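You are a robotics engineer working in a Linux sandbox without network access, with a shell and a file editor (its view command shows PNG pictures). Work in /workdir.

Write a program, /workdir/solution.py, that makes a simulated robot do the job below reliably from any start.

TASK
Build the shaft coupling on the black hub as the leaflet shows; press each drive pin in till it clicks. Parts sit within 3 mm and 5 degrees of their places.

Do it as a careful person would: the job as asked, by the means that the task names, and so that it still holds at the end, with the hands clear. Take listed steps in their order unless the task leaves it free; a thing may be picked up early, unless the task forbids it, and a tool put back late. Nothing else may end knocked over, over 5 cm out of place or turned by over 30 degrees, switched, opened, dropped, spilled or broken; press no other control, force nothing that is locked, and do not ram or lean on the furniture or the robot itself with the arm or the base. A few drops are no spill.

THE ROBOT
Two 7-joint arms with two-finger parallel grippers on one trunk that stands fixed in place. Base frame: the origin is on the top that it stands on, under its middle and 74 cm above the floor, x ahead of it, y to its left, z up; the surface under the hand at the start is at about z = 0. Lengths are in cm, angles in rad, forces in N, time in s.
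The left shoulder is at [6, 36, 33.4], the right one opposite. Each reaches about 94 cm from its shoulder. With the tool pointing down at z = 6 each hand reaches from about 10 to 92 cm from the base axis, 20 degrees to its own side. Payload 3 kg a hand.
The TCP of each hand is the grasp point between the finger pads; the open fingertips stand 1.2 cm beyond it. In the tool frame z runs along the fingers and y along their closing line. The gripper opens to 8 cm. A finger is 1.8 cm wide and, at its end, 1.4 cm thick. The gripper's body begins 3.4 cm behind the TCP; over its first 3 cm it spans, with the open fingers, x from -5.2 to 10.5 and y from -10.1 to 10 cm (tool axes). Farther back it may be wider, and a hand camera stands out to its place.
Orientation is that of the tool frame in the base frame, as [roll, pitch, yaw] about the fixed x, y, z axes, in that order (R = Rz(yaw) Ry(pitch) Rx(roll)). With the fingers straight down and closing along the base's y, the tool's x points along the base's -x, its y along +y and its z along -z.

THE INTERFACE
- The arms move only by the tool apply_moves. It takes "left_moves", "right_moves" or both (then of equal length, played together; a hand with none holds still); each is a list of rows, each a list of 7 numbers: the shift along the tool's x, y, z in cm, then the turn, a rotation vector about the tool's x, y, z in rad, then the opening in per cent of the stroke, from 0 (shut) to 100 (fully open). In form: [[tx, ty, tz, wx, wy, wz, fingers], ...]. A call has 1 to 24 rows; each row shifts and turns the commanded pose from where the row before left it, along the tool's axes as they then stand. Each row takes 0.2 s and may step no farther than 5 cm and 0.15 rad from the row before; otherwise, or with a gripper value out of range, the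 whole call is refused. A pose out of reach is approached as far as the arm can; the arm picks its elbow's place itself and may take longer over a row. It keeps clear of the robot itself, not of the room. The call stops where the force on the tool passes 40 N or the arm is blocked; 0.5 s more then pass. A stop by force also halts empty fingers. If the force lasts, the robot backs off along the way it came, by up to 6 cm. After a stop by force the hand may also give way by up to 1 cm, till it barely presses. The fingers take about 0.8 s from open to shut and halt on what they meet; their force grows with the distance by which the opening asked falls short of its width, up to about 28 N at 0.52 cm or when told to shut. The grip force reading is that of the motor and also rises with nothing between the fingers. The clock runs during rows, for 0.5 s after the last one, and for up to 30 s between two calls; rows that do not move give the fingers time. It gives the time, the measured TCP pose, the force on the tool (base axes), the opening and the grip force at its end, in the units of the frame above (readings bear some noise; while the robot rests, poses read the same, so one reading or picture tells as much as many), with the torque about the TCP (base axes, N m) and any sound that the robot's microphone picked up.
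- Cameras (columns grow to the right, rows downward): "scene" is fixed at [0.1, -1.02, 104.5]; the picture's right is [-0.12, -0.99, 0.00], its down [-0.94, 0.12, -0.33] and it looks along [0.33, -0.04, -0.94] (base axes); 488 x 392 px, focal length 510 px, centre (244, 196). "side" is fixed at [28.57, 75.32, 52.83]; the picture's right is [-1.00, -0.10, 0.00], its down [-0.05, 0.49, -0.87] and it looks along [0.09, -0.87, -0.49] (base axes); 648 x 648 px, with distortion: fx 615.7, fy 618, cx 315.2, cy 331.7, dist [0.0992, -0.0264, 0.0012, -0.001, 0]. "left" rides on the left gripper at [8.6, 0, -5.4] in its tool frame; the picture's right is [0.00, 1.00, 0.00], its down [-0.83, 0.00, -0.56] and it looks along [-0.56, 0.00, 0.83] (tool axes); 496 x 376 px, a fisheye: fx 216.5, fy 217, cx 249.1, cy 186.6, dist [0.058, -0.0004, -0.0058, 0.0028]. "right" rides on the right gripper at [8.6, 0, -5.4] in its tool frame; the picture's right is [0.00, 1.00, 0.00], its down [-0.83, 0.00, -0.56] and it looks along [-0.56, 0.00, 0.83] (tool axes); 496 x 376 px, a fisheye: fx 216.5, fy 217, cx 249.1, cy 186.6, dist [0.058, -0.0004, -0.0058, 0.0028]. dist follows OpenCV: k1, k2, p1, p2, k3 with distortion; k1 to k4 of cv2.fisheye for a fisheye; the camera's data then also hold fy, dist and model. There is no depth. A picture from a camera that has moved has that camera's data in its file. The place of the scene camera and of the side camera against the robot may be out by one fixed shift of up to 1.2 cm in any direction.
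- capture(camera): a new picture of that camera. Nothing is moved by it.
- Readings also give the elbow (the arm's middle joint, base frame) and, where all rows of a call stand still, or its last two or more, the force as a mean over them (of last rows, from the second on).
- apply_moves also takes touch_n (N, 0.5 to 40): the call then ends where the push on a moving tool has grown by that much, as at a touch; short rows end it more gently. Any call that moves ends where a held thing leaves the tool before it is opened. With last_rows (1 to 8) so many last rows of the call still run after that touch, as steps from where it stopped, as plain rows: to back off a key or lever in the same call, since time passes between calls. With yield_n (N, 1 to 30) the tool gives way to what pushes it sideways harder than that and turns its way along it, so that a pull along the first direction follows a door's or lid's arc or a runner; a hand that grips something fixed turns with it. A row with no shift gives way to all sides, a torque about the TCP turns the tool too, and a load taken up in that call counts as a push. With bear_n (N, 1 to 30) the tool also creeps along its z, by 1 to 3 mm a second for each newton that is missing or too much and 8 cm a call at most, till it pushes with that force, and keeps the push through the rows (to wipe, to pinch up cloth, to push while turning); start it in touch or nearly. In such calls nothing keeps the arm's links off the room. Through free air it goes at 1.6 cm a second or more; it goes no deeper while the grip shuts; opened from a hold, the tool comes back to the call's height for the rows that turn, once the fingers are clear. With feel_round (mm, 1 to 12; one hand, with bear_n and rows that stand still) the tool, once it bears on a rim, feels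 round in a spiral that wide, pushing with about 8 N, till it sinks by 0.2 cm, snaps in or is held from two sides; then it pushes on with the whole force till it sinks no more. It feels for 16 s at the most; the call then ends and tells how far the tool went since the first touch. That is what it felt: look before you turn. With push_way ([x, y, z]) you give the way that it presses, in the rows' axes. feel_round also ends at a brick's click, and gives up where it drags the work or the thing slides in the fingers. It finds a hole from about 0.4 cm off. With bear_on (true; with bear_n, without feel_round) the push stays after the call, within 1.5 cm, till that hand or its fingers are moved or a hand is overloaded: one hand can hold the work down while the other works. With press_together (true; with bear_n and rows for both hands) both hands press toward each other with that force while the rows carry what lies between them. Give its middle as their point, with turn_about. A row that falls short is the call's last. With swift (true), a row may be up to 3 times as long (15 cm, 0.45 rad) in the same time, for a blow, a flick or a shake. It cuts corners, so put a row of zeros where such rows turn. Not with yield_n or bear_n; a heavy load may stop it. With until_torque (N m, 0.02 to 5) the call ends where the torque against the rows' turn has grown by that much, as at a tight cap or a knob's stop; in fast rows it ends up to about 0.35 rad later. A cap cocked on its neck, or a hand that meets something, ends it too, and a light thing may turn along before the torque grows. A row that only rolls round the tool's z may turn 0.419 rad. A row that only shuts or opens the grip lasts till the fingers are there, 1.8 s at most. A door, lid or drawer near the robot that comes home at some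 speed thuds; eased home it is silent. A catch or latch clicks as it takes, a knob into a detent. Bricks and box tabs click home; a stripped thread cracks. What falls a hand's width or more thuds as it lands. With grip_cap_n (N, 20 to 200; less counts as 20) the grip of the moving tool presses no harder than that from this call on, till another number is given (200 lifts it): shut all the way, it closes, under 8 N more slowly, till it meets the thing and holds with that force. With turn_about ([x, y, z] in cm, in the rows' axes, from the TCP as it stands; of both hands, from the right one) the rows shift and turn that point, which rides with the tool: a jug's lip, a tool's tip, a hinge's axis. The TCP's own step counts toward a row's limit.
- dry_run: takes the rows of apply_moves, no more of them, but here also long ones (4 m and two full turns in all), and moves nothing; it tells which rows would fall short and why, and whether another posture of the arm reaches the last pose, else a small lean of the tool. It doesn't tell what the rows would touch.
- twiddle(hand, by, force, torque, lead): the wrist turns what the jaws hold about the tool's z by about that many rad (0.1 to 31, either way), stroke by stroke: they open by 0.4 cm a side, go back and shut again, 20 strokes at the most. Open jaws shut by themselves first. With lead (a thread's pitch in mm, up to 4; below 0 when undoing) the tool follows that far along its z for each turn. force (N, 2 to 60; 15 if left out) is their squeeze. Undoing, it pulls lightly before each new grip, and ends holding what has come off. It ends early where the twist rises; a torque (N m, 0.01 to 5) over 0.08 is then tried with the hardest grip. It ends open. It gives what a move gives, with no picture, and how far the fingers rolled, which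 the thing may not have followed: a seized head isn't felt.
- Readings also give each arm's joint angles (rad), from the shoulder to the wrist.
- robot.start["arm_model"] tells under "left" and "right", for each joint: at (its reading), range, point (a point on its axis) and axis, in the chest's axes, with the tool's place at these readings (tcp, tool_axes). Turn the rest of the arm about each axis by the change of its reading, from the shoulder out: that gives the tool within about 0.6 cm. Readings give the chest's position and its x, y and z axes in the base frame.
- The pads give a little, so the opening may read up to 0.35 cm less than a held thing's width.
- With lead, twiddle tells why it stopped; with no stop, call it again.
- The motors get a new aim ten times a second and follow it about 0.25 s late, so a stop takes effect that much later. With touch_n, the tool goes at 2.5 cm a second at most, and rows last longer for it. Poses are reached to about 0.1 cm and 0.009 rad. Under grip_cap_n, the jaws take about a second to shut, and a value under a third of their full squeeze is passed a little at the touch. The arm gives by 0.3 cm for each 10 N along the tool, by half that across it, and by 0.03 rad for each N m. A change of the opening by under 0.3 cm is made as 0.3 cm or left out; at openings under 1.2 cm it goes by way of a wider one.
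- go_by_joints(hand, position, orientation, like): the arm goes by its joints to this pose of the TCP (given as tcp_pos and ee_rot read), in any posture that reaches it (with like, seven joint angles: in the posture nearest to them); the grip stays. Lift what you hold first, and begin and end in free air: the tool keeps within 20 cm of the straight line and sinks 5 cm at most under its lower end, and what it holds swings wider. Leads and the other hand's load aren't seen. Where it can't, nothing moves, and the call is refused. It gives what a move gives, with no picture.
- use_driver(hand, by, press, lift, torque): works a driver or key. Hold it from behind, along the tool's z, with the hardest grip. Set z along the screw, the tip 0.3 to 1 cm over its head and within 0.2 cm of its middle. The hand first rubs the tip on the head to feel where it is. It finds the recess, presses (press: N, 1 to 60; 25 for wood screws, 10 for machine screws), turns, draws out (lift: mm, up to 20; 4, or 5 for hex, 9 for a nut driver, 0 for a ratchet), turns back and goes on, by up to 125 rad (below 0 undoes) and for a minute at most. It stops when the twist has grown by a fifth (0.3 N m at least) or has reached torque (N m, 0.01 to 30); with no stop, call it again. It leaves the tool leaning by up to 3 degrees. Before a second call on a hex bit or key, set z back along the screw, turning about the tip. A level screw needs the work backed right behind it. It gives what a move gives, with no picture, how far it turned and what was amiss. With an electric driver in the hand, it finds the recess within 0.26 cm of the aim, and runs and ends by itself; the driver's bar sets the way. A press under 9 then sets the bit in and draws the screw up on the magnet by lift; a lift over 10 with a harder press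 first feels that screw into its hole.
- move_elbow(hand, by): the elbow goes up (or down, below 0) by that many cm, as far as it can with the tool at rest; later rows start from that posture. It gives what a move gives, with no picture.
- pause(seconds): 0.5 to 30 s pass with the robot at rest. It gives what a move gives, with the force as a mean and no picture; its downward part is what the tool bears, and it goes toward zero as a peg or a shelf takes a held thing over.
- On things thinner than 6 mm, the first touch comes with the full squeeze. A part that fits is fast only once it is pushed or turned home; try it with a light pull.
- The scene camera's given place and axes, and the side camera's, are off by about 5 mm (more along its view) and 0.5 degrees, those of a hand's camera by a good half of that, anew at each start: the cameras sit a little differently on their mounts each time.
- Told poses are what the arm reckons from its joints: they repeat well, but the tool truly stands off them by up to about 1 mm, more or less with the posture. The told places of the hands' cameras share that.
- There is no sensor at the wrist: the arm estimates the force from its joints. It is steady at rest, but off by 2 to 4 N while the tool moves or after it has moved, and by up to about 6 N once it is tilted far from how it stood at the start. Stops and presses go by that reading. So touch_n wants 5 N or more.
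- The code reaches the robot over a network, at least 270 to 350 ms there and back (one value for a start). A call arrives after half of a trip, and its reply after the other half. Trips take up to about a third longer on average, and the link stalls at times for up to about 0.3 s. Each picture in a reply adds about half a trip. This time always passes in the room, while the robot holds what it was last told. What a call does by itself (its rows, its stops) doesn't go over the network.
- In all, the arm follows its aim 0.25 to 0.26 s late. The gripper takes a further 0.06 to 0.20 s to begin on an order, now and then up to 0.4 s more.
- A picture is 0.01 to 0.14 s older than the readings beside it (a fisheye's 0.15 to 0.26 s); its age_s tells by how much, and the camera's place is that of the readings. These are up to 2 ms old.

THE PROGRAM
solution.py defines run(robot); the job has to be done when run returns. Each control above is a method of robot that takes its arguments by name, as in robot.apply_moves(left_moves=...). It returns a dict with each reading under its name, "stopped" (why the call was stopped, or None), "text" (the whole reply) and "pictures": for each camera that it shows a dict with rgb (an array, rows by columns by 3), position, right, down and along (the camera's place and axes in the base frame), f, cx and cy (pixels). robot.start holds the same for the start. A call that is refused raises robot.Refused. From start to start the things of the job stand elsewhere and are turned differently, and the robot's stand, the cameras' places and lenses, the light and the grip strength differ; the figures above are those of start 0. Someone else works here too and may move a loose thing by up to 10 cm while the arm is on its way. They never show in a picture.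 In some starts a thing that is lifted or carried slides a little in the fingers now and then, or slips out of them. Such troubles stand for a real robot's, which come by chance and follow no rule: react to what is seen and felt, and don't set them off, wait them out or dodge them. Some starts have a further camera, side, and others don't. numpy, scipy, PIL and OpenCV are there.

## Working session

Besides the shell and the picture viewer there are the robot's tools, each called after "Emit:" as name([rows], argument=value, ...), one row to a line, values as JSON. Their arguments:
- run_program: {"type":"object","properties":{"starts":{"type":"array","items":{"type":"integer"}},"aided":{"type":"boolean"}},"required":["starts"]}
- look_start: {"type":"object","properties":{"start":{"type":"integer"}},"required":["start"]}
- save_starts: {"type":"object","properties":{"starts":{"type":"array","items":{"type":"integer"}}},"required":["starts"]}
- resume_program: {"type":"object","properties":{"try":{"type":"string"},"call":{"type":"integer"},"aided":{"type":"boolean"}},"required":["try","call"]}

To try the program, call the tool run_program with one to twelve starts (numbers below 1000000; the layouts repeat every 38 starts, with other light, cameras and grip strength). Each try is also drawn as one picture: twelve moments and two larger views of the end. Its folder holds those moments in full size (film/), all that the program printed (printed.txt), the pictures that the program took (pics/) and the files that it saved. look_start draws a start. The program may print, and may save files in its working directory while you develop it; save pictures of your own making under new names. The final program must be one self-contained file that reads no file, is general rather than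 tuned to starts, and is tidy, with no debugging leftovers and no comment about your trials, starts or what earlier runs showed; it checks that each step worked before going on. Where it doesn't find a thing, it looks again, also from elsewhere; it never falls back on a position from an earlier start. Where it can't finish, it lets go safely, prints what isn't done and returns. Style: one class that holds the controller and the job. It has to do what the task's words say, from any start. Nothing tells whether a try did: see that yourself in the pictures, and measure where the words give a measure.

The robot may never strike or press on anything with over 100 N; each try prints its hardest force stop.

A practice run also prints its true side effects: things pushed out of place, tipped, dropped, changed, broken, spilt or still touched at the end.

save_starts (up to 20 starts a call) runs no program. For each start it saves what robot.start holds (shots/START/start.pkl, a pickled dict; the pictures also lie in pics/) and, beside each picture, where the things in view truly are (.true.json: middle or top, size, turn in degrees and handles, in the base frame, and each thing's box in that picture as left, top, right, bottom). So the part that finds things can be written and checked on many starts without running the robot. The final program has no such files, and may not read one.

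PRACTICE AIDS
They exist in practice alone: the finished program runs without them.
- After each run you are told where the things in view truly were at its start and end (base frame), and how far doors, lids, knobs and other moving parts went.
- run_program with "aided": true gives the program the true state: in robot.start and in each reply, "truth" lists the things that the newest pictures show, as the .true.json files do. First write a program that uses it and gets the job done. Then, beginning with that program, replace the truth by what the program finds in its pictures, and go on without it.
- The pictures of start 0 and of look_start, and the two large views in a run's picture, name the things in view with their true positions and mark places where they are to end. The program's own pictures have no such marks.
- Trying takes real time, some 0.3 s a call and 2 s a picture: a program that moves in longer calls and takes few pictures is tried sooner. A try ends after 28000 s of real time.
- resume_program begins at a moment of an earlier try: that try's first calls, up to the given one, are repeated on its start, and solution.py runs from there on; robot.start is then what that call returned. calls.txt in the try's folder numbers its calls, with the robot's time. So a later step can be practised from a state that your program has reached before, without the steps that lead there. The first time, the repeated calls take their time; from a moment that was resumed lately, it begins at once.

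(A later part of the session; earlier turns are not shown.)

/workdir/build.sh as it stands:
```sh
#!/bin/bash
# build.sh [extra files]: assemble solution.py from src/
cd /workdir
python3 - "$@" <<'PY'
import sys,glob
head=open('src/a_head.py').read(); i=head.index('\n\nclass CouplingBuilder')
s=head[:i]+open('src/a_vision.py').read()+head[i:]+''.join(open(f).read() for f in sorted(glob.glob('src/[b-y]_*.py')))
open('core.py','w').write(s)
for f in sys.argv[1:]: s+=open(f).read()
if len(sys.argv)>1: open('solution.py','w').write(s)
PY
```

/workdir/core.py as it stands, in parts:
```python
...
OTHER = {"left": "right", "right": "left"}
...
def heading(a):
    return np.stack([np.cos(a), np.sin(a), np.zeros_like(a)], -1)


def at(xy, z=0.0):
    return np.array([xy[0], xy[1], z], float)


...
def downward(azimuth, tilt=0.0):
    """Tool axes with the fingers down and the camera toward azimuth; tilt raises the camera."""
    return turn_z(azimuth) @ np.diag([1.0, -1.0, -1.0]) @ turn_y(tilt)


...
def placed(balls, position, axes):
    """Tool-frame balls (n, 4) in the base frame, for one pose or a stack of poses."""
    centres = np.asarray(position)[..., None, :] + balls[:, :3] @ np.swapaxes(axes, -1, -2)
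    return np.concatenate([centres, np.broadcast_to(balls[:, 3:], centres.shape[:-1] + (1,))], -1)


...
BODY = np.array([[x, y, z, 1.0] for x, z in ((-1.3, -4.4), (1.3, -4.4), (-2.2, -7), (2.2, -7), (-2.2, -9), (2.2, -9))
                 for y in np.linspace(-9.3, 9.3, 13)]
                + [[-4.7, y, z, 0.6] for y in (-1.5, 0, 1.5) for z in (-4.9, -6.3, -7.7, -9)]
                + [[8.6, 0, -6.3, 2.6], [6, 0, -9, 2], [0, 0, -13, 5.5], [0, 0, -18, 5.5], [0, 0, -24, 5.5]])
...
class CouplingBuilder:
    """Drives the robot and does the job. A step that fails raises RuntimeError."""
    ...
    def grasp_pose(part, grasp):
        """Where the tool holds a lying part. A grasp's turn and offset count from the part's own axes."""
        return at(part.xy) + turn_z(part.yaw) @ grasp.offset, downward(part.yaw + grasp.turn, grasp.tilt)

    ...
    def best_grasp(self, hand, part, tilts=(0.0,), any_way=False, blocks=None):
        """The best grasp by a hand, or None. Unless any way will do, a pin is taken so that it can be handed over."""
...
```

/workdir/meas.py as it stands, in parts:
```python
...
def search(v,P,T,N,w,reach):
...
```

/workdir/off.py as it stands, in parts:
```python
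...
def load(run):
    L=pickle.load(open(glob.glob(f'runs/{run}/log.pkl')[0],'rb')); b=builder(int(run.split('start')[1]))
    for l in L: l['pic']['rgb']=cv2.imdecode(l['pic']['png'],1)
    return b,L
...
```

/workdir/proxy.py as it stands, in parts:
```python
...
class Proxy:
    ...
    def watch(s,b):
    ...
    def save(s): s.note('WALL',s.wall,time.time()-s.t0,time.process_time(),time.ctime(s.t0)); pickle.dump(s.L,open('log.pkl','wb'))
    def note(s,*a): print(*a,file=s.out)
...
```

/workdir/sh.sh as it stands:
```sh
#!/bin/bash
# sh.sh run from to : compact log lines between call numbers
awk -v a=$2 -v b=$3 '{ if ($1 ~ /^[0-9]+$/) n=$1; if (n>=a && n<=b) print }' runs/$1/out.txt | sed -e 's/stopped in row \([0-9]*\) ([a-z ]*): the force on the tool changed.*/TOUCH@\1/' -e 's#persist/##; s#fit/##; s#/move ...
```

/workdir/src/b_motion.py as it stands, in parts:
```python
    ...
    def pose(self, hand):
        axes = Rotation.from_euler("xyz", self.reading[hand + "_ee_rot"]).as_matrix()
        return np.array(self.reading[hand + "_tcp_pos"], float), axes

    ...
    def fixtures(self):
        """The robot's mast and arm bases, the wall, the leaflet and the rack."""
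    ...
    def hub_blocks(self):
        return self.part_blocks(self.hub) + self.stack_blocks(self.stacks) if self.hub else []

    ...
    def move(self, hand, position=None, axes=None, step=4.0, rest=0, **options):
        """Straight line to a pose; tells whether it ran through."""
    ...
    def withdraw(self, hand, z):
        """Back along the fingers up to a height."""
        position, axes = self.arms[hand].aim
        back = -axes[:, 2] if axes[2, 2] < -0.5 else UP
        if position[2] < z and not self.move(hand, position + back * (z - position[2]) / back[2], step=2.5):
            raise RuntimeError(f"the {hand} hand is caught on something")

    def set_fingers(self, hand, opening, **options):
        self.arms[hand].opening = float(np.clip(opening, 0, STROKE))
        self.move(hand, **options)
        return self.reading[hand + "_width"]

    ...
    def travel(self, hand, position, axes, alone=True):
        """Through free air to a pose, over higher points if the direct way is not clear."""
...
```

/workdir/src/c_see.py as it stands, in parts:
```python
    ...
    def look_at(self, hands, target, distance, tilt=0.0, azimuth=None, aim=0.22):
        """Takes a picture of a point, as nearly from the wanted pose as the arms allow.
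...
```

```bash
cd /workdir; cp exp.py exp_build.py; cat > exp.py <<'E'

def run(robot):
    robot=Proxy(robot); b=CouplingBuilder(robot); robot.watch(b)
    T=robot.start['truth']; hub=[t for t in T if 'driving' in t['name']][0]['centre']
    b.hub=Record(kind='hub',xy=np.array(hub[:2]),yaw=0.,rise=0.)
    k=int(np.argmin([abs(hub[0]-x) for x in (33.1,31.8,32.9,32.0)])); ang=(-1.5,-1.0,-.2,.5)[k]
    for h in OTHER: b.withdraw(h,40)
    sh=b.arms['left'].shoulder
    for hand in OTHER:
      for r in (25,21,17.5,15,13,11.3):
        xy=sh[:2]+r*heading(ang)[:2]; p=Record(kind='collar',xy=xy,yaw=0.)
        for tilts in ((0,.25,.5,.65,.8),(-.25,-.45)):
            b.arms[hand].bad_poses=[]
            g=b.best_grasp(hand,p,tilts,True,b.fixtures()+b.hub_blocks())
            if not g or (r>20 and g.tilt<0): continue
            pos,ax=b.grasp_pose(p,g); stage='look'
            try:
                b.arms[hand].opening=g.opening
                b.look_at([hand],at(xy,.8),15.4,max(g.tilt,-.45),g.turn); stage='pre'
                b.travel(hand,pos-5.5*ax[:,2],ax); stage='dry'
                d=robot.dry_run(**{hand+'_moves':[[0,0,2.75,0,0,0,50]]*2}); stage=d['text'][:160]
            except RuntimeError as e: stage+=' '+str(e)
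            robot.note('RES',ang,hand,r,g.tilt,round(g.turn,2),stage)
            try: b.withdraw(hand,12)
            except RuntimeError as e: robot.note('RES withdraw',e)
    robot.save()
E
./build.sh proxy.py exp.py
```

```text
(no output)
```

Emit:
run_program(starts=[6,7,10,17], aided=true)

```text
start 6: the program ran to its end; ended at 121 s after 67 calls; force stops 0; side effects: none; picture: runs/014_start6/film.png
truly, at the start (base frame, cm): driving hub middle [33.1, 2.4, 2.7], turned -91.0 degrees; brass collar middle [24.6, 23.6, 0.4], turned 71.0 degrees; rubber buffer middle [10.6, -6.2, 1.0], turned -2.0 degrees; brass collar middle [44.1, 19.0, 0.4], turned 40.0 degrees; rubber buffer middle [30.3, -24.1, 1.0], turned 149.0 degrees; brass collar middle [34.2, 36.5, 0.4], turned -174.0 degrees; rubber buffer middle [22.0, -11.1, 1.0], turned -91.0 degrees; brass collar middle [44.4, 29.3, 0.4], turned -103.0 degrees; rubber buffer middle [45.0, -7.2, 1.0], turned 156.0 degrees; brass collar middle [70.1, 27.9, 0.4], turned 5.0 degrees; rubber buffer middle [47.7, -2.2, 1.0], turned 61.0 degrees; brass collar middle [49.9, 27.1, 0.4], turned -2.0 degrees; rubber buffer middle [24.3, -31.0, 1.0], turned -7.0 degrees; nylon spacer middle [46.2, 7.6, 0.5], turned 14.0 degrees; driven hub middle [46.5, -19.7, 2.3], turned -175.0 degrees; drive pin middle [11.4, 13.3, 0.7], turned 116.0 degrees
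truly, at the end (base frame, cm): driving hub middle [33.1, 2.4, 2.7], turned -91.0 degrees; brass collar middle [24.6, 23.6, 0.4], turned 71.0 degrees; rubber buffer middle [10.6, -6.2, 1.0], turned -2.0 degrees; brass collar middle [44.1, 19.0, 0.4], turned 40.0 degrees; rubber buffer middle [30.3, -24.1, 1.0], turned 149.0 degrees; brass collar middle [34.2, 36.5, 0.4], turned -174.0 degrees; rubber buffer middle [22.0, -11.1, 1.0], turned -91.0 degrees; brass collar middle [44.4, 29.3, 0.4], turned -103.0 degrees; rubber buffer middle [45.0, -7.2, 1.0], turned 156.0 degrees; brass collar middle [70.1, 27.9, 0.4], turned 5.0 degrees; rubber buffer middle [47.7, -2.2, 1.0], turned 61.0 degrees; brass collar middle [49.9, 27.1, 0.4], turned -2.0 degrees; rubber buffer middle [24.3, -31.0, 1.0], turned -7.0 degrees; nylon spacer middle [46.2, 7.6, 0.5], turned 14.0 degrees; driven hub middle [46.5, -19.7, 2.3], turned -175.0 degrees; drive pin middle [11.4, 13.3, 0.7], turned 116.0 degrees

start 7: the program ran to its end; ended at 126 s after 79 calls; force stops 0; side effects: none; picture: runs/014_start7/film.png
truly, at the start (base frame, cm): driving hub middle [31.8, -0.7, 2.7], turned -91.0 degrees; brass collar middle [40.2, 36.5, 0.4], turned -73.0 degrees; rubber buffer middle [49.8, 6.8, 1.0], turned -116.0 degrees; brass collar middle [23.6, 26.6, 0.4], turned 72.0 degrees; rubber buffer middle [43.3, 11.4, 1.0], turned -98.0 degrees; brass collar middle [36.2, 11.8, 0.4], turned 77.0 degrees; rubber buffer middle [32.4, -20.0, 1.0], turned -180.0 degrees; brass collar middle [49.5, 24.3, 0.4], turned -76.0 degrees; rubber buffer middle [16.9, 11.6, 1.0], turned 129.0 degrees; brass collar middle [54.3, 21.7, 0.4], turned 58.0 degrees; rubber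 buffer middle [34.7, -13.1, 1.0], turned -127.0 degrees; brass collar middle [65.4, 20.0, 0.4], turned -56.0 degrees; rubber buffer middle [29.8, -27.2, 1.0], turned 131.0 degrees; nylon spacer middle [50.8, -6.9, 0.5], turned -161.0 degrees; driven hub middle [47.1, -22.2, 2.3], turned 3.0 degrees; drive pin middle [41.7, -9.9, 0.7], turned 107.0 degrees
truly, at the end (base frame, cm): driving hub middle [31.8, -0.7, 2.7], turned -91.0 degrees; brass collar middle [40.2, 36.5, 0.4], turned -73.0 degrees; rubber buffer middle [49.8, 6.8, 1.0], turned -116.0 degrees; brass collar middle [23.6, 26.6, 0.4], turned 72.0 degrees; rubber buffer middle [43.3, 11.4, 1.0], turned -98.0 degrees; brass collar middle [36.2, 11.8, 0.4], turned 77.0 degrees; rubber buffer middle [32.4, -20.0, 1.0], turned -180.0 degrees; brass collar middle [49.5, 24.3, 0.4], turned -76.0 degrees; rubber buffer middle [16.9, 11.6, 1.0], turned 129.0 degrees; brass collar middle [54.3, 21.7, 0.4], turned 58.0 degrees; rubber buffer middle [34.7, -13.1, 1.0], turned -127.0 degrees; brass collar middle [65.4, 20.0, 0.4], turned -56.0 degrees; rubber buffer middle [29.8, -27.2, 1.0], turned 131.0 degrees; nylon spacer middle [50.8, -6.9, 0.5], turned -161.0 degrees; driven hub middle [47.1, -22.2, 2.3], turned 3.0 degrees; drive pin middle [41.7, -9.9, 0.7], turned 107.0 degrees

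start 10: the program ran to its end; ended at 172 s after 101 calls; force stops 0; side effects: none; picture: runs/014_start10/film.png
truly, at the start (base frame, cm): driving hub middle [32.9, 0.2, 2.7], turned -88.0 degrees; brass collar middle [34.9, -10.5, 0.4], turned 175.0 degrees; rubber buffer middle [30.3, 12.8, 1.0], turned -9.0 degrees; brass collar middle [35.9, 10.5, 0.4], turned 143.0 degrees; rubber buffer middle [45.9, 8.9, 1.0], turned -162.0 degrees; brass collar middle [40.0, 38.7, 0.4], turned 22.0 degrees; rubber buffer middle [22.8, -2.5, 1.0], turned -76.0 degrees; brass collar middle [13.8, 24.2, 0.4], turned -129.0 degrees; rubber buffer middle [12.5, -20.9, 1.0], turned 79.0 degrees; brass collar middle [57.1, 36.4, 0.4], turned -46.0 degrees; rubber buffer middle [29.5, -21.8, 1.0], turned -2.0 degrees; brass collar middle [49.7, 15.3, 0.4], turned 112.0 degrees; rubber buffer middle [20.9, -16.9, 1.0], turned 54.0 degrees; nylon spacer middle [17.0, 4.0, 0.5], turned -167.0 degrees; driven hub middle [46.7, -17.3, 2.3], turned -71.0 degrees; drive pin middle [41.2, 29.4, 0.7], turned 172.0 degrees
truly, at the end (base frame, cm): driving hub middle [32.9, 0.2, 2.7], turned -88.0 degrees; brass collar middle [34.9, -10.5, 0.4], turned 175.0 degrees; rubber buffer middle [30.3, 12.8, 1.0], turned -9.0 degrees; brass collar middle [35.9, 10.5, 0.4], turned 143.0 degrees; rubber buffer middle [45.9, 8.9, 1.0], turned -162.0 degrees; brass collar middle [40.0, 38.7, 0.4], turned 22.0 degrees; rubber buffer middle [22.8, -2.5, 1.0], turned -76.0 degrees; brass collar middle [13.8, 24.2, 0.4], turned -129.0 degrees; rubber buffer middle [12.5, -20.9, 1.0], turned 79.0 degrees; brass collar middle [57.1, 36.4, 0.4], turned -46.0 degrees;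 rubber buffer middle [29.5, -21.8, 1.0], turned -2.0 degrees; brass collar middle [49.7, 15.3, 0.4], turned 112.0 degrees; rubber buffer middle [20.9, -16.9, 1.0], turned 54.0 degrees; nylon spacer middle [17.0, 4.0, 0.5], turned -167.0 degrees; driven hub middle [46.7, -17.3, 2.3], turned -71.0 degrees; drive pin middle [41.2, 29.4, 0.7], turned 172.0 degrees

start 17: the program ran to its end; ended at 47 s after 31 calls; force stops 0; side effects: none; picture: runs/014_start17/film.png
truly, at the start (base frame, cm): driving hub middle [32.0, 2.0, 2.7], turned -90.0 degrees; brass collar middle [45.7, 6.9, 0.4], turned 16.0 degrees; rubber buffer middle [35.7, 11.9, 1.0], turned 14.0 degrees; brass collar middle [43.2, 29.2, 0.4], turned -43.0 degrees; rubber buffer middle [21.9, -3.1, 1.0], turned -67.0 degrees; brass collar middle [62.8, 34.3, 0.4], turned -168.0 degrees; rubber buffer middle [27.0, -12.5, 1.0], turned 2.0 degrees; brass collar middle [52.4, 2.7, 0.4], turned 61.0 degrees; rubber buffer middle [20.8, -24.2, 1.0], turned -51.0 degrees; brass collar middle [49.9, 43.6, 0.4], turned 126.0 degrees; rubber buffer middle [29.3, -21.9, 1.0], turned -125.0 degrees; brass collar middle [42.2, 41.8, 0.4], turned -106.0 degrees; rubber buffer middle [30.0, -28.7, 1.0], turned -119.0 degrees; nylon spacer middle [49.5, -4.3, 0.5], turned -41.0 degrees; driven hub middle [43.8, -18.5, 2.3], turned -13.0 degrees; drive pin middle [28.1, 16.1, 0.7], turned 69.0 degrees
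truly, at the end (base frame, cm): driving hub middle [32.0, 2.0, 2.7], turned -90.0 degrees; brass collar middle [45.7, 6.9, 0.4], turned 16.0 degrees; rubber buffer middle [35.7, 11.9, 1.0], turned 14.0 degrees; brass collar middle [43.2, 29.2, 0.4], turned -43.0 degrees; rubber buffer middle [21.9, -3.1, 1.0], turned -67.0 degrees; brass collar middle [62.8, 34.3, 0.4], turned -168.0 degrees; rubber buffer middle [27.0, -12.5, 1.0], turned 2.0 degrees; brass collar middle [52.4, 2.7, 0.4], turned 61.0 degrees; rubber buffer middle [20.8, -24.2, 1.0], turned -51.0 degrees; brass collar middle [49.9, 43.6, 0.4], turned 126.0 degrees; rubber buffer middle [29.3, -21.9, 1.0], turned -125.0 degrees; brass collar middle [42.2, 41.8, 0.4], turned -106.0 degrees; rubber buffer middle [30.0, -28.7, 1.0], turned -119.0 degrees; nylon spacer middle [49.5, -4.3, 0.5], turned -41.0 degrees; driven hub middle [43.8, -18.5, 2.3], turned -13.0 degrees; drive pin middle [28.1, 16.1, 0.7], turned 69.0 degrees
```

```bash
cd /workdir; for s in 6 7 10 17; do awk '/REFUSED/{n++} /^RES/{print $0, "refused:",n; n=0}' runs/014_start$s/out.txt | sed -e 's/RES //' -e 's/dry run.*every row is in reach.*refused/OK refused/' | cut -c1-210; done; grep -h "out of reach" runs/014*/out.txt | cut -c1-260 | head
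```

```text
-1.5 left 25 0.65 3.14 every row is in reach refused: 
-1.5 left 21 0.65 2.88 every row is in reach refused: 0
-1.5 left 17.5 0.65 1.83 pre the left arm finds no way to [ 8. 15.  6.] refused: 0
-1.5 left 15 0.8 1.83 pre the left arm finds no way to [ 8. 17.  5.] refused: 0
-1.5 left 13 0.8 2.62 left hand would fall short: row 2 (row 2: the arm would meet the robot's body; short by 2.3 cm and 0.0 rad; no clear posture reaches the last pose from here; it refused: 0
-1.5 right 25 0.25 3.4 every row is in reach refused: 0
-1.5 right 21 0 2.09 every row is in reach refused: 0
-1.5 right 17.5 0.25 2.62 right hand would fall short: row 2 (row 2: the arm would meet the robot's body; short by 0.3 cm and 0.0 rad; no clear posture reaches the last pose from here; i refused: 0
-1.5 right 17.5 -0.25 5.5 every row is in reach refused: 0
-1.5 right 15 0.5 2.62 right hand would fall short: row 2 (row 2: the arm would meet the robot's body; short by 2.6 cm and 0.0 rad; no clear posture reaches the last pose from here; i refused: 0
-1.5 right 13 0.8 2.62 right hand would fall short: row 2 (row 2: the arm would meet the robot's body; short by 2.3 cm and 0.0 rad; no clear posture reaches the last pose from here; i refused: 0
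-1.5 right 13 -0.45 5.5 right hand would fall short: row 2 (row 2: the arm would meet the robot's body; short by 1.5 cm and 0.0 rad; no clear posture reaches the last pose from here; i refused: 0
-1.0 left 25 0.5 2.09 every row is in reach refused: 
-1.0 left 21 0.5 2.09 every row is in reach refused: 0
-1.0 left 17.5 0.65 2.36 every row is in reach refused: 0
-1.0 left 15 0.65 1.83 left hand would fall short: row 2 (row 2: the arm would meet the robot's body; short by 0.5 cm and 0.0 rad; no clear posture reaches the last pose from here; it refused: 0
-1.0 left 13 0.8 1.57 left hand would fall short: row 2 (row 2: the arm would meet the robot's body; short by 1.4 cm and 0.0 rad; no clear posture reaches the last pose from here; it refused: 0
-1.0 right 25 0 3.4 every row is in reach refused: 0
-1.0 right 21 0 0.79 every row is in reach refused: 0
-1.0 right 17.5 0.25 2.88 every row is in reach refused: 0
-1.0 right 17.5 -0.25 4.71 every row is in reach refused: 1
-1.0 right 15 0.65 2.88 every row is in reach refused: 0
-1.0 right 15 -0.25 5.24 every row is in reach refused: 0
-1.0 right 13 0.8 2.88 right hand would fall short: row 2 (row 2: the arm would meet the robot's body; short by 1.1 cm and 0.0 rad; no clear posture reaches the last pose from here; i refused: 0
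-1.0 right 13 -0.45 6.02 right hand would fall short: row 2 (row 2: the arm would meet the robot's body; short by 1.9 cm and 0.0 rad; no clear posture reaches the last pose from here; i refused: 1
-0.2 left 25 0.5 2.62 every row is in reach refused: 
-0.2 left 21 0.5 2.88 every row is in reach refused: 0
-0.2 left 17.5 0.65 3.14 every row is in reach refused: 0
-0.2 left 15 0.65 2.62 every row is in reach refused: 0
-0.2 left 13 0.8 2.88 left hand would fall short: row 2 (row 2: the arm would meet the robot's body; short by 0.7 cm and 0.0 rad; no clear posture reaches the last pose from here; it refused: 0
-0.2 right 25 0 6.02 every row is in reach refused: 4
-0.2 right 21 0 4.45 every row is in reach refused: 6
-0.2 right 17.5 0.5 3.4 every row is in reach refused: 0
-0.2 right 17.5 -0.25 6.02 every row is in reach refused: 2
-0.2 right 15 0.65 2.36 every row is in reach refused: 0
-0.2 right 15 -0.45 0.26 every row is in reach refused: 0
-0.2 right 13 0.8 3.14 right hand would fall short: row 2 (row 2: the arm would meet the robot's body; short by 0.9 cm and 0.0 rad; no clear posture reaches the last pose from here; i refused: 0
0.5 left 25 0.5 3.67 look the left arm finds no way to [34. 55.  7.] refused: 
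0.5 left 21 0.5 3.67 look the left arm finds no way to [32. 51.  7.] refused: 0
0.5 left 17.5 0.65 3.67 look the left arm finds no way to [30. 49.  5.] refused: 0
0.5 left 15 0.65 3.93 every row is in reach refused: 0
0.5 left 13 0.8 3.67 every row is in reach refused: 0
0.5 right 25 0.65 1.57 look the right arm finds no way to [28. 38.  5.] refused: 0
0.5 right 21 0.65 2.36 every row is in reach refused: 0
0.5 right 17.5 0.65 2.62 every row is in reach refused: 0
0.5 right 13 0.8 2.88 every row is in reach refused: 0
```

```bash
cd /workdir; cat > exp.py <<'E'

def run(robot):
    robot=Proxy(robot); b=CouplingBuilder(robot); robot.watch(b)
    T=robot.start['truth']; hub=[t for t in T if 'driving' in t['name']][0]['centre']
    b.hub=Record(kind='hub',xy=np.array(hub[:2]),yaw=0.,rise=0.)
    for h in OTHER: b.withdraw(h,40)
    sh=b.arms['left'].shoulder; out=[]
    def probe(hand,c,ang,tilt,off,z):
        az=ang+np.pi*(tilt>=0)+off; ax=downward(az,tilt); p0=at(c,z)+25*heading(ang); p,R=b.pose(hand)
        rows=[[*(R.T@(p0-p)).tolist(),*Rotation.from_matrix(R.T@ax).as_rotvec().tolist(),50.],[*(ax.T@(-20*heading(ang))).tolist(),0,0,0,50.]]
        try: t=robot._r.dry_run(**{hand+'_moves':rows})['text']
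        except robot.Refused as e: t='REF '+str(e)
        out.append(dict(hand=hand,c=c,ang=ang,tilt=tilt,off=off,z=z,text=t))
    for hand,c,angs in (('right',sh[:2],(-1.5,-1.2,-.9,-.6,-.3,0,.4)),('left',sh[:2],(-1.1,-.6,0,.5)),('right',np.zeros(2),(0,.4,.8))):
        for ang in angs:
            for sign in (1,-1):
                if hand=='left' and sign<0: continue
                ax=downward(ang+np.pi*(sign>0),.65 if sign>0 else -.3); pos=at(c,12)+(22 if hand=='right' else 26)*heading(ang)
                try: b.travel(hand,pos,ax)
                except RuntimeError as e: robot.note('FAIL',hand,ang,sign,e); continue
                for tilt in ((.4,.65,.8,.9,1.,1.2) if sign>0 else (-.25,-.45,-.6)):
                    for off in (0,-.35,.35,-.7,.7):
                        if hand=='left' and (tilt<.8 or abs(off)>.4): continue
                        probe(hand,c,ang,tilt,off,1.6)
    pickle.dump(out,open('probe.pkl','wb'))
    robot.save()
E
./build.sh proxy.py exp.py; grep -h "would fall short" runs/014_start7/out.txt | grep RES | head -1; grep -h "would fall short" runs/014_start7/calls.txt | head -2
```

```text
RES -1.0 left 15 0.65 1.83 left hand would fall short: row 2 (row 2: the arm would meet the robot's body; short by 0.5 cm and 0.0 rad; no clear posture reaches the last pose from here; it
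```

Emit:
run_program(starts=[6], aided=true)

```text
start 6: the program ran to its end; ended at 310 s after 517 calls; force stops 0; side effects: none; picture: runs/015_start6/film.png
truly, at the start (base frame, cm): driving hub middle [33.1, 2.4, 2.7], turned -91.0 degrees; brass collar middle [24.6, 23.6, 0.4], turned 71.0 degrees; rubber buffer middle [10.6, -6.2, 1.0], turned -2.0 degrees; brass collar middle [44.1, 19.0, 0.4], turned 40.0 degrees; rubber buffer middle [30.3, -24.1, 1.0], turned 149.0 degrees; brass collar middle [34.2, 36.5, 0.4], turned -174.0 degrees; rubber buffer middle [22.0, -11.1, 1.0], turned -91.0 degrees; brass collar middle [44.4, 29.3, 0.4], turned -103.0 degrees; rubber buffer middle [45.0, -7.2, 1.0], turned 156.0 degrees; brass collar middle [70.1, 27.9, 0.4], turned 5.0 degrees; rubber buffer middle [47.7, -2.2, 1.0], turned 61.0 degrees; brass collar middle [49.9, 27.1, 0.4], turned -2.0 degrees; rubber buffer middle [24.3, -31.0, 1.0], turned -7.0 degrees; nylon spacer middle [46.2, 7.6, 0.5], turned 14.0 degrees; driven hub middle [46.5, -19.7, 2.3], turned -175.0 degrees; drive pin middle [11.4, 13.3, 0.7], turned 116.0 degrees
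truly, at the end (base frame, cm): driving hub middle [33.1, 2.4, 2.7], turned -91.0 degrees; brass collar middle [24.6, 23.6, 0.4], turned 71.0 degrees; rubber buffer middle [10.6, -6.2, 1.0], turned -2.0 degrees; brass collar middle [44.1, 19.0, 0.4], turned 40.0 degrees; rubber buffer middle [30.3, -24.1, 1.0], turned 149.0 degrees; brass collar middle [34.2, 36.5, 0.4], turned -174.0 degrees; rubber buffer middle [22.0, -11.1, 1.0], turned -91.0 degrees; brass collar middle [44.4, 29.3, 0.4], turned -103.0 degrees; rubber buffer middle [45.0, -7.2, 1.0], turned 156.0 degrees; brass collar middle [70.1, 27.9, 0.4], turned 5.0 degrees; rubber buffer middle [47.7, -2.2, 1.0], turned 61.0 degrees; brass collar middle [49.9, 27.1, 0.4], turned -2.0 degrees; rubber buffer middle [24.3, -31.0, 1.0], turned -7.0 degrees; nylon spacer middle [46.2, 7.6, 0.5], turned 14.0 degrees; driven hub middle [46.5, -19.7, 2.3], turned -175.0 degrees; drive pin middle [11.4, 13.3, 0.7], turned 116.0 degrees
```

```bash
cd /workdir; grep FAIL runs/015_start6/out.txt; cat > t.py <<'E'
from off import *
import re
P=pickle.load(open('runs/015_start6/probe.pkl','rb'))
print(P[7]['text'])
rows=collections.OrderedDict()
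for p in P:
    t=p['text']; m=re.search(r'row 2: ([^;]*); short by ([\d.]+) cm',t)
    p['r']=5+float(m.group(2)) if m and 'row 1' not in t else None
    p['why']='' if not m else {"the arm would meet the robot's body":'','the arm would meet the other arm':'o'}.get(m.group(1),'?'+m.group(1)[:0])
    rows.setdefault((p['hand'][0],int(p['c'][1]),p['ang']),collections.OrderedDict()).setdefault(p['tilt'],{})[p['off']]=p
for k,v in rows.items():
    print(k,' | '.join('%.2f: '%t+' '.join(('%.1f'%d[o]['r']+d[o]['why']) if d[o]['r'] else '-' for o in sorted(d) if abs(o)<.5) for t,d in sorted(v.items())))
pickle.dump(P,open('probe.pkl','wb'))
print(collections.Counter(re.findall(r'row 2: ([^;]*);',' '.join(p['text'] for p in P))))
E
python3 t.py
```

```text
FAIL right 0.4 1 the right arm finds no way to [26. 45. 12.]
FAIL right 0.4 -1 the right arm finds no way to [26. 45. 12.]
right hand would fall short: row 1, 2 (row 1: the arm would meet the robot's body; short by 3.3 cm and 0.105 rad; no clear posture reaches the last pose from here)
('r', 36, -1.5) -0.60: - 12.3 - | -0.45: - 13.2 - | -0.25: - 14.4 14.7 | 0.40: - 17.8o - | 0.65: - - - | 0.80: - - - | 0.90: - - - | 1.00: - - - | 1.20: - - -
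('r', 36, -1.2) -0.60: 12.6 12.2 12.8 | -0.45: 13.6 13.2 13.6 | -0.25: 14.8 14.5 14.8 | 0.40: 17.8 18.0 17.7 | 0.65: 15.3 15.2 15.3 | 0.80: 13.9 13.8 13.9 | 0.90: 14.1 12.6 12.9 | 1.00: 22.7? 11.6 11.9 | 1.20: 14.5? 9.4 9.9
('r', 36, -0.9) -0.60: 12.8o 12.4 12.8 | -0.45: 13.6 13.2 13.6 | -0.25: 14.8 14.5 14.8 | 0.40: 17.8 17.8 17.8 | 0.65: 15.3 15.2 15.3 | 0.80: 13.9 13.6 13.9 | 0.90: 12.9 12.6 12.9 | 1.00: 11.9 11.5 11.9 | 1.20: 9.8 9.4 9.8
('r', 36, -0.6) -0.60: 12.6 12.2 12.6 | -0.45: 13.6 13.2o 13.6o | -0.25: 14.8 14.5 14.7o | 0.40: 17.8 18.0 17.8 | 0.65: 15.3 15.2 15.3 | 0.80: 13.9 13.7 13.9 | 0.90: 12.9 12.6 12.9 | 1.00: 11.9 11.6 11.9 | 1.20: 9.9 9.4 9.8
('r', 36, -0.3) -0.60: 12.6 12.3 12.6 | -0.45: 13.6o 13.4o 13.6o | -0.25: 15.0 14.4 15.0 | 0.40: 17.7 17.8 17.8 | 0.65: 15.3 15.2 15.3 | 0.80: 13.9 13.6 13.9 | 0.90: 12.9 12.6 12.9 | 1.00: 11.9 11.5 11.8 | 1.20: 9.8 9.4 -
('r', 36, 0) -0.60: 12.5 - - | -0.45: 14.5o 13.9o - | -0.25: 14.8 14.9 15.0 | 0.40: 17.3 17.7 - | 0.65: 15.0 - - | 0.80: 13.6 - - | 0.90: 12.6 - - | 1.00: 11.6 - - | 1.20: - - -
('l', 36, -1.1) 0.80: 13.9 13.6 13.9 | 0.90: 12.9 12.6 12.9 | 1.00: 11.9 11.5 11.9 | 1.20: 9.8 9.4 9.8
('l', 36, -0.6) 0.80: 13.9 13.6 13.9 | 0.90: 12.9 12.6 12.9 | 1.00: 11.9 11.5 11.9 | 1.20: 9.8 9.4 9.8
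('l', 36, 0) 0.80: 13.6 13.4 13.6 | 0.90: 12.6 12.4 12.6 | 1.00: 11.6 11.4 11.6 | 1.20: 9.6 9.3 9.5
('l', 36, 0.5) 0.80: 13.3 13.1 13.2 | 0.90: 12.3 12.0 12.2 | 1.00: 11.3 11.0 11.1 | 1.20: 9.3 8.8 9.0
('r', 0, 0) -0.60: 5.5 - 5.5 | -0.45: 6.5 6.1 6.5 | -0.25: 9.8 8.0 8.8 | 0.40: 9.4 9.4 9.4 | 0.65: 6.5 6.4 6.4 | 0.80: - - - | 0.90: - - - | 1.00: - - - | 1.20: - - -
('r', 0, 0.4) -0.60: 5.5 - 5.5 | -0.45: 6.5 6.1 6.6 | -0.25: 8.4 8.0 8.4 | 0.40: 9.8 9.8 8.9 | 0.65: 6.5 6.4 6.5 | 0.80: - - - | 0.90: - - - | 1.00: - - - | 1.20: - - -
('r', 0, 0.8) -0.60: 5.4 - - | -0.45: 6.4 6.4 - | -0.25: 8.7 7.2 8.7 | 0.40: 8.9 10.0 - | 0.65: 6.5 - - | 0.80: - - - | 0.90: - - - | 1.00: - - - | 1.20: - - -
Counter({"the arm would meet the robot's body": 301, 'the arm would meet the other arm': 23, 'joint 5 at its end (1 is at the shoulder)': 4})
```

```bash
cd /workdir; cat > t.py <<'E'
from off import *
P=[p for p in pickle.load(open('probe.pkl','rb')) if p['r'] and p['c'][1]>1 and p['why']!='?']
sh=np.array([6,36.])
def pose(p): return at(sh,p['z'])+p['r']*heading(p['ang']),downward(p['ang']+np.pi*(p['tilt']>=0)+p['off'],p['tilt'])
B=[p for p in P if p['why']=='']
def model(x,ps):
    out=[]
    for p in ps:
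        pos,ax=pose(p); balls=np.array([[x[0],0,x[1],x[2]]]+[[x[3],y*x[4],x[5],x[6]] for y in np.linspace(-1,1,9)])
        b=placed(balls,pos,ax); out.append((np.linalg.norm(b[:,:2]-sh-x[7:9],axis=1)-b[:,3]).min())
    return np.array(out)
r=least_squares(model,[7.7,-7.5,13.6,0,5,-6.5,16,0,0],args=(B,),loss='soft_l1',f_scale=.1); print(r.x,np.percentile(r.fun,[0,5,50,95,100]))
for p,m in zip(B,r.fun):
    if abs(m)>.35: print(p['hand'],p['ang'],p['tilt'],p['off'],p['r'],round(m,1))
print('other')
O=[p for p in P if p['why']=='o']
print([(p['ang'],p['tilt'],p['off'],round(m,1)) for p,m in zip(O,model(r.x,O))])
E
python3 t.py
```

```text
[ 8.058 -7.041 12.467 -4.264 -1.372 -5.085 10.836  0.603 -0.614] [-0.441 -0.267  0.006  0.441  1.722]
right -1.2 0.9 -0.35 14.1 1.3
right -1.2 1.0 0.7 12.7 0.7
right -1.2 1.2 0.7 11.9 1.6
right -0.9 0.4 -0.7 16.1 -0.4
right -0.9 1.2 0.7 11.6 1.2
right -0.6 0.4 -0.7 16.1 -0.4
right -0.6 0.65 -0.7 14.5 -0.4
right -0.6 1.0 -0.7 12.5 0.4
right -0.6 1.2 -0.7 11.7 1.3
right -0.6 1.2 0.7 11.6 1.3
right -0.3 1.0 -0.7 12.5 0.5
right -0.3 1.2 -0.7 11.7 1.4
right -0.3 -0.6 -0.7 13.4 0.4
right 0 0.65 -0.7 14.2 -0.4
right 0 1.0 -0.7 12.5 0.6
right 0 1.2 -0.7 11.9 1.7
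right 0 -0.25 0 14.9 0.6
right 0 -0.25 0.35 15.0 0.4
other
[(-1.5, 0.4, 0, np.float64(0.0)), (-1.2, 0.4, -0.7, np.float64(-0.3)), (-0.9, 0.4, 0.7, np.float64(-0.4)), (-0.9, -0.6, -0.35, np.float64(0.1)), (-0.6, 0.4, 0.7, np.float64(-0.4)), (-0.6, -0.25, 0.35, np.float64(-0.1)), (-0.6, -0.25, 0.7, np.float64(1.1)), (-0.6, -0.45, 0, np.float64(-0.1)), (-0.6, -0.45, 0.35, np.float64(-0.0)), (-0.6, -0.45, 0.7, np.float64(0.4)), (-0.6, -0.6, -0.7, np.float64(1.8)), (-0.3, 0.4, -0.7, np.float64(0.8)), (-0.3, 0.4, 0.7, np.float64(-0.3)), (-0.3, -0.25, -0.7, np.float64(1.5)), (-0.3, -0.45, 0, np.float64(0.2)), (-0.3, -0.45, -0.35, np.float64(0.0)), (-0.3, -0.45, 0.35, np.float64(0.1)), (-0.3, -0.45, -0.7, np.float64(-0.0)), (-0.3, -0.45, 0.7, np.float64(0.8)), (0, 0.4, -0.7, np.float64(1.3)), (0, -0.45, 0, np.float64(0.8)), (0, -0.45, -0.35, np.float64(1.1)), (0, -0.6, -0.7, np.float64(0.5))]
```

```bash
cd /workdir; cat >> t.py <<'E'
print()
res=collections.defaultdict(list)
for p in B:
    pos,ax=pose(p); b=placed(BODY,pos,ax); g=np.linalg.norm(b[:,:2]-sh,axis=1)-b[:,3]; res[p['tilt'],abs(p['off'])].append(g.min())
for t in sorted({k[0] for k in res}): print(t,[np.percentile(res[t,o],[0,50,100]).round(1).tolist() for o in(0,.35,.7)])
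E
python3 t.py | tail -9
cat > exp.py <<'E'

def run(robot):
    robot=Proxy(robot); b=CouplingBuilder(robot); robot.watch(b)
    T=robot.start['truth']; hub=[t for t in T if 'driving' in t['name']][0]['centre']
    b.hub=Record(kind='hub',xy=np.array(hub[:2]),yaw=0.,rise=0.)
    for h in OTHER: b.withdraw(h,40)
    hand='right'; xy=np.array([36.,-42.])
    for tilt in (0,.6,.8,.9,1.0,1.1,1.25,-.45,-.6):
        ax=downward(np.pi*(tilt>=0),tilt)
        b.travel(hand,at(xy,8),ax); b.set_fingers(hand,3.2)
        b.move(hand,at(xy,4.0 if abs(tilt)>1.05 or tilt<0 else 2.8),step=.5,touch_n=6.); b.move(hand,at(xy,0),step=.08,touch_n=6.)
        r=robot.pause(seconds=.6); robot.note('RES',tilt,r['right_tcp_pos'],r['right_contact_force'],r['right_ft_torque'])
        b.move(hand,at(xy,8))
    robot.save()
E
./build.sh proxy.py exp.py
```

```text
-0.6 [[10.5, 10.6, 10.7], [10.4, 10.5, 10.7], [10.3, 10.5, 10.7]]
-0.45 [[10.5, 10.5, 10.5], [10.5, 10.5, 10.5], [10.2, 10.2, 10.2]]
-0.25 [[10.5, 10.6, 11.0], [10.4, 10.5, 10.7], [9.7, 9.8, 10.1]]
0.4 [[9.6, 9.7, 9.9], [9.7, 10.2, 10.2], [9.8, 9.8, 9.8]]
0.65 [[9.6, 9.6, 9.6], [9.6, 9.9, 9.9], [9.4, 9.8, 9.9]]
0.8 [[9.0, 9.5, 9.7], [9.2, 9.9, 9.9], [9.6, 9.9, 10.0]]
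0.9 [[9.0, 9.6, 9.6], [9.2, 9.9, 11.1], [9.8, 10.0, 10.1]]
1.0 [[9.1, 9.6, 9.7], [9.1, 9.9, 9.9], [10.1, 10.4, 10.6]]
1.2 [[9.0, 9.6, 9.6], [9.0, 9.8, 9.9], [11.2, 11.3, 11.5]]
```

Emit:
run_program(starts=[6], aided=true)

```text
start 6: the program ran to its end; ended at 143 s after 68 calls; force stops 1, the hardest at 40 N; side effects: none; picture: runs/016_start6/film.png
truly, at the start (base frame, cm): driving hub middle [33.1, 2.4, 2.7], turned -91.0 degrees; brass collar middle [24.6, 23.6, 0.4], turned 71.0 degrees; rubber buffer middle [10.6, -6.2, 1.0], turned -2.0 degrees; brass collar middle [44.1, 19.0, 0.4], turned 40.0 degrees; rubber buffer middle [30.3, -24.1, 1.0], turned 149.0 degrees; brass collar middle [34.2, 36.5, 0.4], turned -174.0 degrees; rubber buffer middle [22.0, -11.1, 1.0], turned -91.0 degrees; brass collar middle [44.4, 29.3, 0.4], turned -103.0 degrees; rubber buffer middle [45.0, -7.2, 1.0], turned 156.0 degrees; brass collar middle [70.1, 27.9, 0.4], turned 5.0 degrees; rubber buffer middle [47.7, -2.2, 1.0], turned 61.0 degrees; brass collar middle [49.9, 27.1, 0.4], turned -2.0 degrees; rubber buffer middle [24.3, -31.0, 1.0], turned -7.0 degrees; nylon spacer middle [46.2, 7.6, 0.5], turned 14.0 degrees; driven hub middle [46.5, -19.7, 2.3], turned -175.0 degrees; drive pin middle [11.4, 13.3, 0.7], turned 116.0 degrees
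truly, at the end (base frame, cm): driving hub middle [33.1, 2.4, 2.7], turned -91.0 degrees; brass collar middle [24.6, 23.6, 0.4], turned 71.0 degrees; rubber buffer middle [10.6, -6.2, 1.0], turned -2.0 degrees; brass collar middle [44.1, 19.0, 0.4], turned 40.0 degrees; rubber buffer middle [30.3, -24.1, 1.0], turned 149.0 degrees; brass collar middle [34.2, 36.5, 0.4], turned -174.0 degrees; rubber buffer middle [22.0, -11.1, 1.0], turned -91.0 degrees; brass collar middle [44.4, 29.3, 0.4], turned -103.0 degrees; rubber buffer middle [45.0, -7.2, 1.0], turned 156.0 degrees; brass collar middle [70.1, 27.9, 0.4], turned 5.0 degrees; rubber buffer middle [47.7, -2.2, 1.0], turned 61.0 degrees; brass collar middle [49.9, 27.1, 0.4], turned -2.0 degrees; rubber buffer middle [24.3, -31.0, 1.0], turned -7.0 degrees; nylon spacer middle [46.2, 7.6, 0.5], turned 14.0 degrees; driven hub middle [46.5, -19.7, 2.3], turned -175.0 degrees; drive pin middle [11.4, 13.3, 0.7], turned 116.0 degrees
```

```bash
cd /workdir; grep "RES\|force on\|40" runs/016_start6/out.txt | grep "RES\|passed\|limit" | cut -c1-230; ./sh.sh 016_start6 50 68 170 | tail -22
```

```text
11 27.4 move r [36.01, -42.02, 1.23] F [0.8, -0.4, -1.9] w 3.2 0.0 stopped in row 23 (right hand): the force on the tool passed its limit at 40 N (the readings are from after the stop); the commanded pose is now the measured one 
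RES 0 [36.01, -42.02, 1.24] [0.8, -0.5, -1.8] [-0.12, 0.05, 0.07]
RES 0.6 [36.09, -42.03, 1.52] [0.7, 0.9, 1.2] [-0.02, 0.0, 0.2]
RES 0.8 [36.0, -42.06, 1.51] [3.5, -1.0, -0.5] [0.1, 0.35, 0.15]
RES 0.9 [36.07, -42.03, 1.46] [2.8, -0.7, 0.1] [0.21, 0.24, 0.19]
RES 1.0 [36.11, -41.98, 1.91] [-0.1, -1.5, 1.8] [0.21, -0.03, -0.08]
RES 1.1 [35.97, -42.04, 2.58] [0.7, -0.8, -1.1] [0.06, 0.18, 0.12]
RES 1.25 [35.98, -41.98, 3.51] [1.2, -1.0, 1.2] [0.0, -0.01, 0.08]
RES -0.45 [35.86, -42.0, 1.52] [1.2, -1.2, 0.3] [0.11, 0.07, 0.0]
RES -0.6 [36.02, -42.03, 1.54] [1.3, -0.7, 0.8] [0.09, 0.09, 0.03]
50 111.3 go r [35.99,-42.03,8.01] F [0.4,0.4,-3.3] w 3.2 0.0 [-0.2  0.1  0.   2.7 -0.1  0.8 -3.2] 
51 112.4 f r [35.99,-42.02,8.01] F [0.4,0.4,-3.2] w 3.2 0.0 
52 115.0 move r [35.98,-42.01,4.0] F [1.9,-1.3,0.6] w 3.2 0.0 
53 120.7 move r [35.94,-41.98,2.23] F [1.4,-1.9,0.8] w 3.2 0.2 
54 124.0 move r [35.91,-42.01,1.52] F [0.9,-1.5,1.4] w 3.2 0.0 TOUCH@13
55 125.5  r [35.86,-42.0,1.52] F [1.2,-1.2,0.3] w 3.2 0.1 
RES -0.45 [35.86,-42.0,1.52] [1.2,-1.2,0.3] [0.11,0.07,0.0]
56 126.8 move r [35.87,-41.96,8.01] F [0.0,-2.0,-0.7] w 3.2 0.0 
57 128.2 go r [36.0,-42.04,8.02] F [-0.4,-0.4,-0.3] w 3.2 0.1 [-0.4  0.2  0.2  2.6 -0.2  1.  -3.2] 
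58 129.3 f r [36.0,-42.03,8.02] F [-0.3,-0.3,-0.3] w 3.2 0.1 
59 132.0 move r [35.94,-42.02,3.97] F [1.7,0.8,0.5] w 3.2 0.1 
60 137.6 move r [35.98,-42.03,1.94] F [1.3,0.2,-0.2] w 3.2 0.1 
61 140.0 move r [36.03,-42.02,1.54] F [1.1,-0.4,0.9] w 3.2 0.1 TOUCH@8
62 141.5  r [36.02,-42.03,1.54] F [1.3,-0.7,0.8] w 3.2 0.1 
RES -0.6 [36.02,-42.03,1.54] [1.3,-0.7,0.8] [0.09,0.09,0.03]
63 142.7 move r [35.92,-41.98,7.97] F [2.4,-1.5,-0.4] w 3.2 0.1 
WALL {'apply_moves': 83.53481101989746,'go_by_joints': 20.134217739105225,'pause': 11.805632591247559} 117.95309615135193 0.75162852 Fri Dec 25 03:35:47 2026
```

```bash
cd /workdir; ./sh.sh 016_start6 7 19 200 | cut -c1-150; sed -n 9,12p runs/016_start6/calls.txt | cut -c1-300
```

```text
7 15.4 go/follow/follow/follow r [35.28,-42.77,6.74] F [1.0,-1.7,-1.9] w 8.0 0.1 
   REFUSED go/follow/follow/follow right [ 36. -42.   8.] [-1.95  0.3   1.46  2.92 -1.03  0.35  0.51] 
8 17.2 go/follow/follow/follow r [36.01,-42.04,7.99] F [0.5,-0.7,-1.1] w 8.0 0.1 
9 19.0 f r [36.0,-42.04,8.02] F [0.6,-0.9,-0.8] w 3.2 0.0 
10 22.1 move r [36.02,-42.03,2.86] F [0.1,0.9,0.1] w 3.2 0.1 
11 27.4 move r [36.01,-42.02,1.23] F [0.8,-0.4,-1.9] w 3.2 0.0 stopped in row 23 (right hand): the force on the tool passed its limit at 40 N (the rea
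12 28.8  r [36.01,-42.02,1.24] F [0.8,-0.5,-1.8] w 3.2 0.1 
RES 0 [36.01,-42.02,1.24] [0.8,-0.5,-1.8] [-0.12,0.05,0.07]
13 31.7 move r [35.96,-41.93,7.93] F [2.1,0.8,-2.7] w 3.2 0.1 
14 33.8 go r [35.99,-42.03,7.99] F [1.0,-0.7,-1.7] w 3.2 0.0 [-0.   0.2 -0.1  2.6 -0.1  1.  -0.1] 
15 34.9 f r [36.01,-42.03,7.99] F [0.9,-0.6,-1.8] w 3.2 0.0 
16 38.0 move r [36.05,-42.02,2.81] F [-0.4,0.4,1.1] w 3.2 0.1 
17 42.4 move r [36.09,-42.03,1.52] F [0.6,1.0,1.4] w 3.2 0.0 TOUCH@18
18 43.9  r [36.09,-42.03,1.52] F [0.7,0.9,1.2] w 3.2 0.1 
RES 0.6 [36.09,-42.03,1.52] [0.7,0.9,1.2] [-0.02,0.0,0.2]
19 45.1 move r [35.93,-41.94,8.02] F [1.9,0.8,-1.0] w 3.2 0.1 
9 19.0 s apply_moves
10 22.1 s apply_moves
11 27.4 s apply_moves
12 28.8 s pause
```

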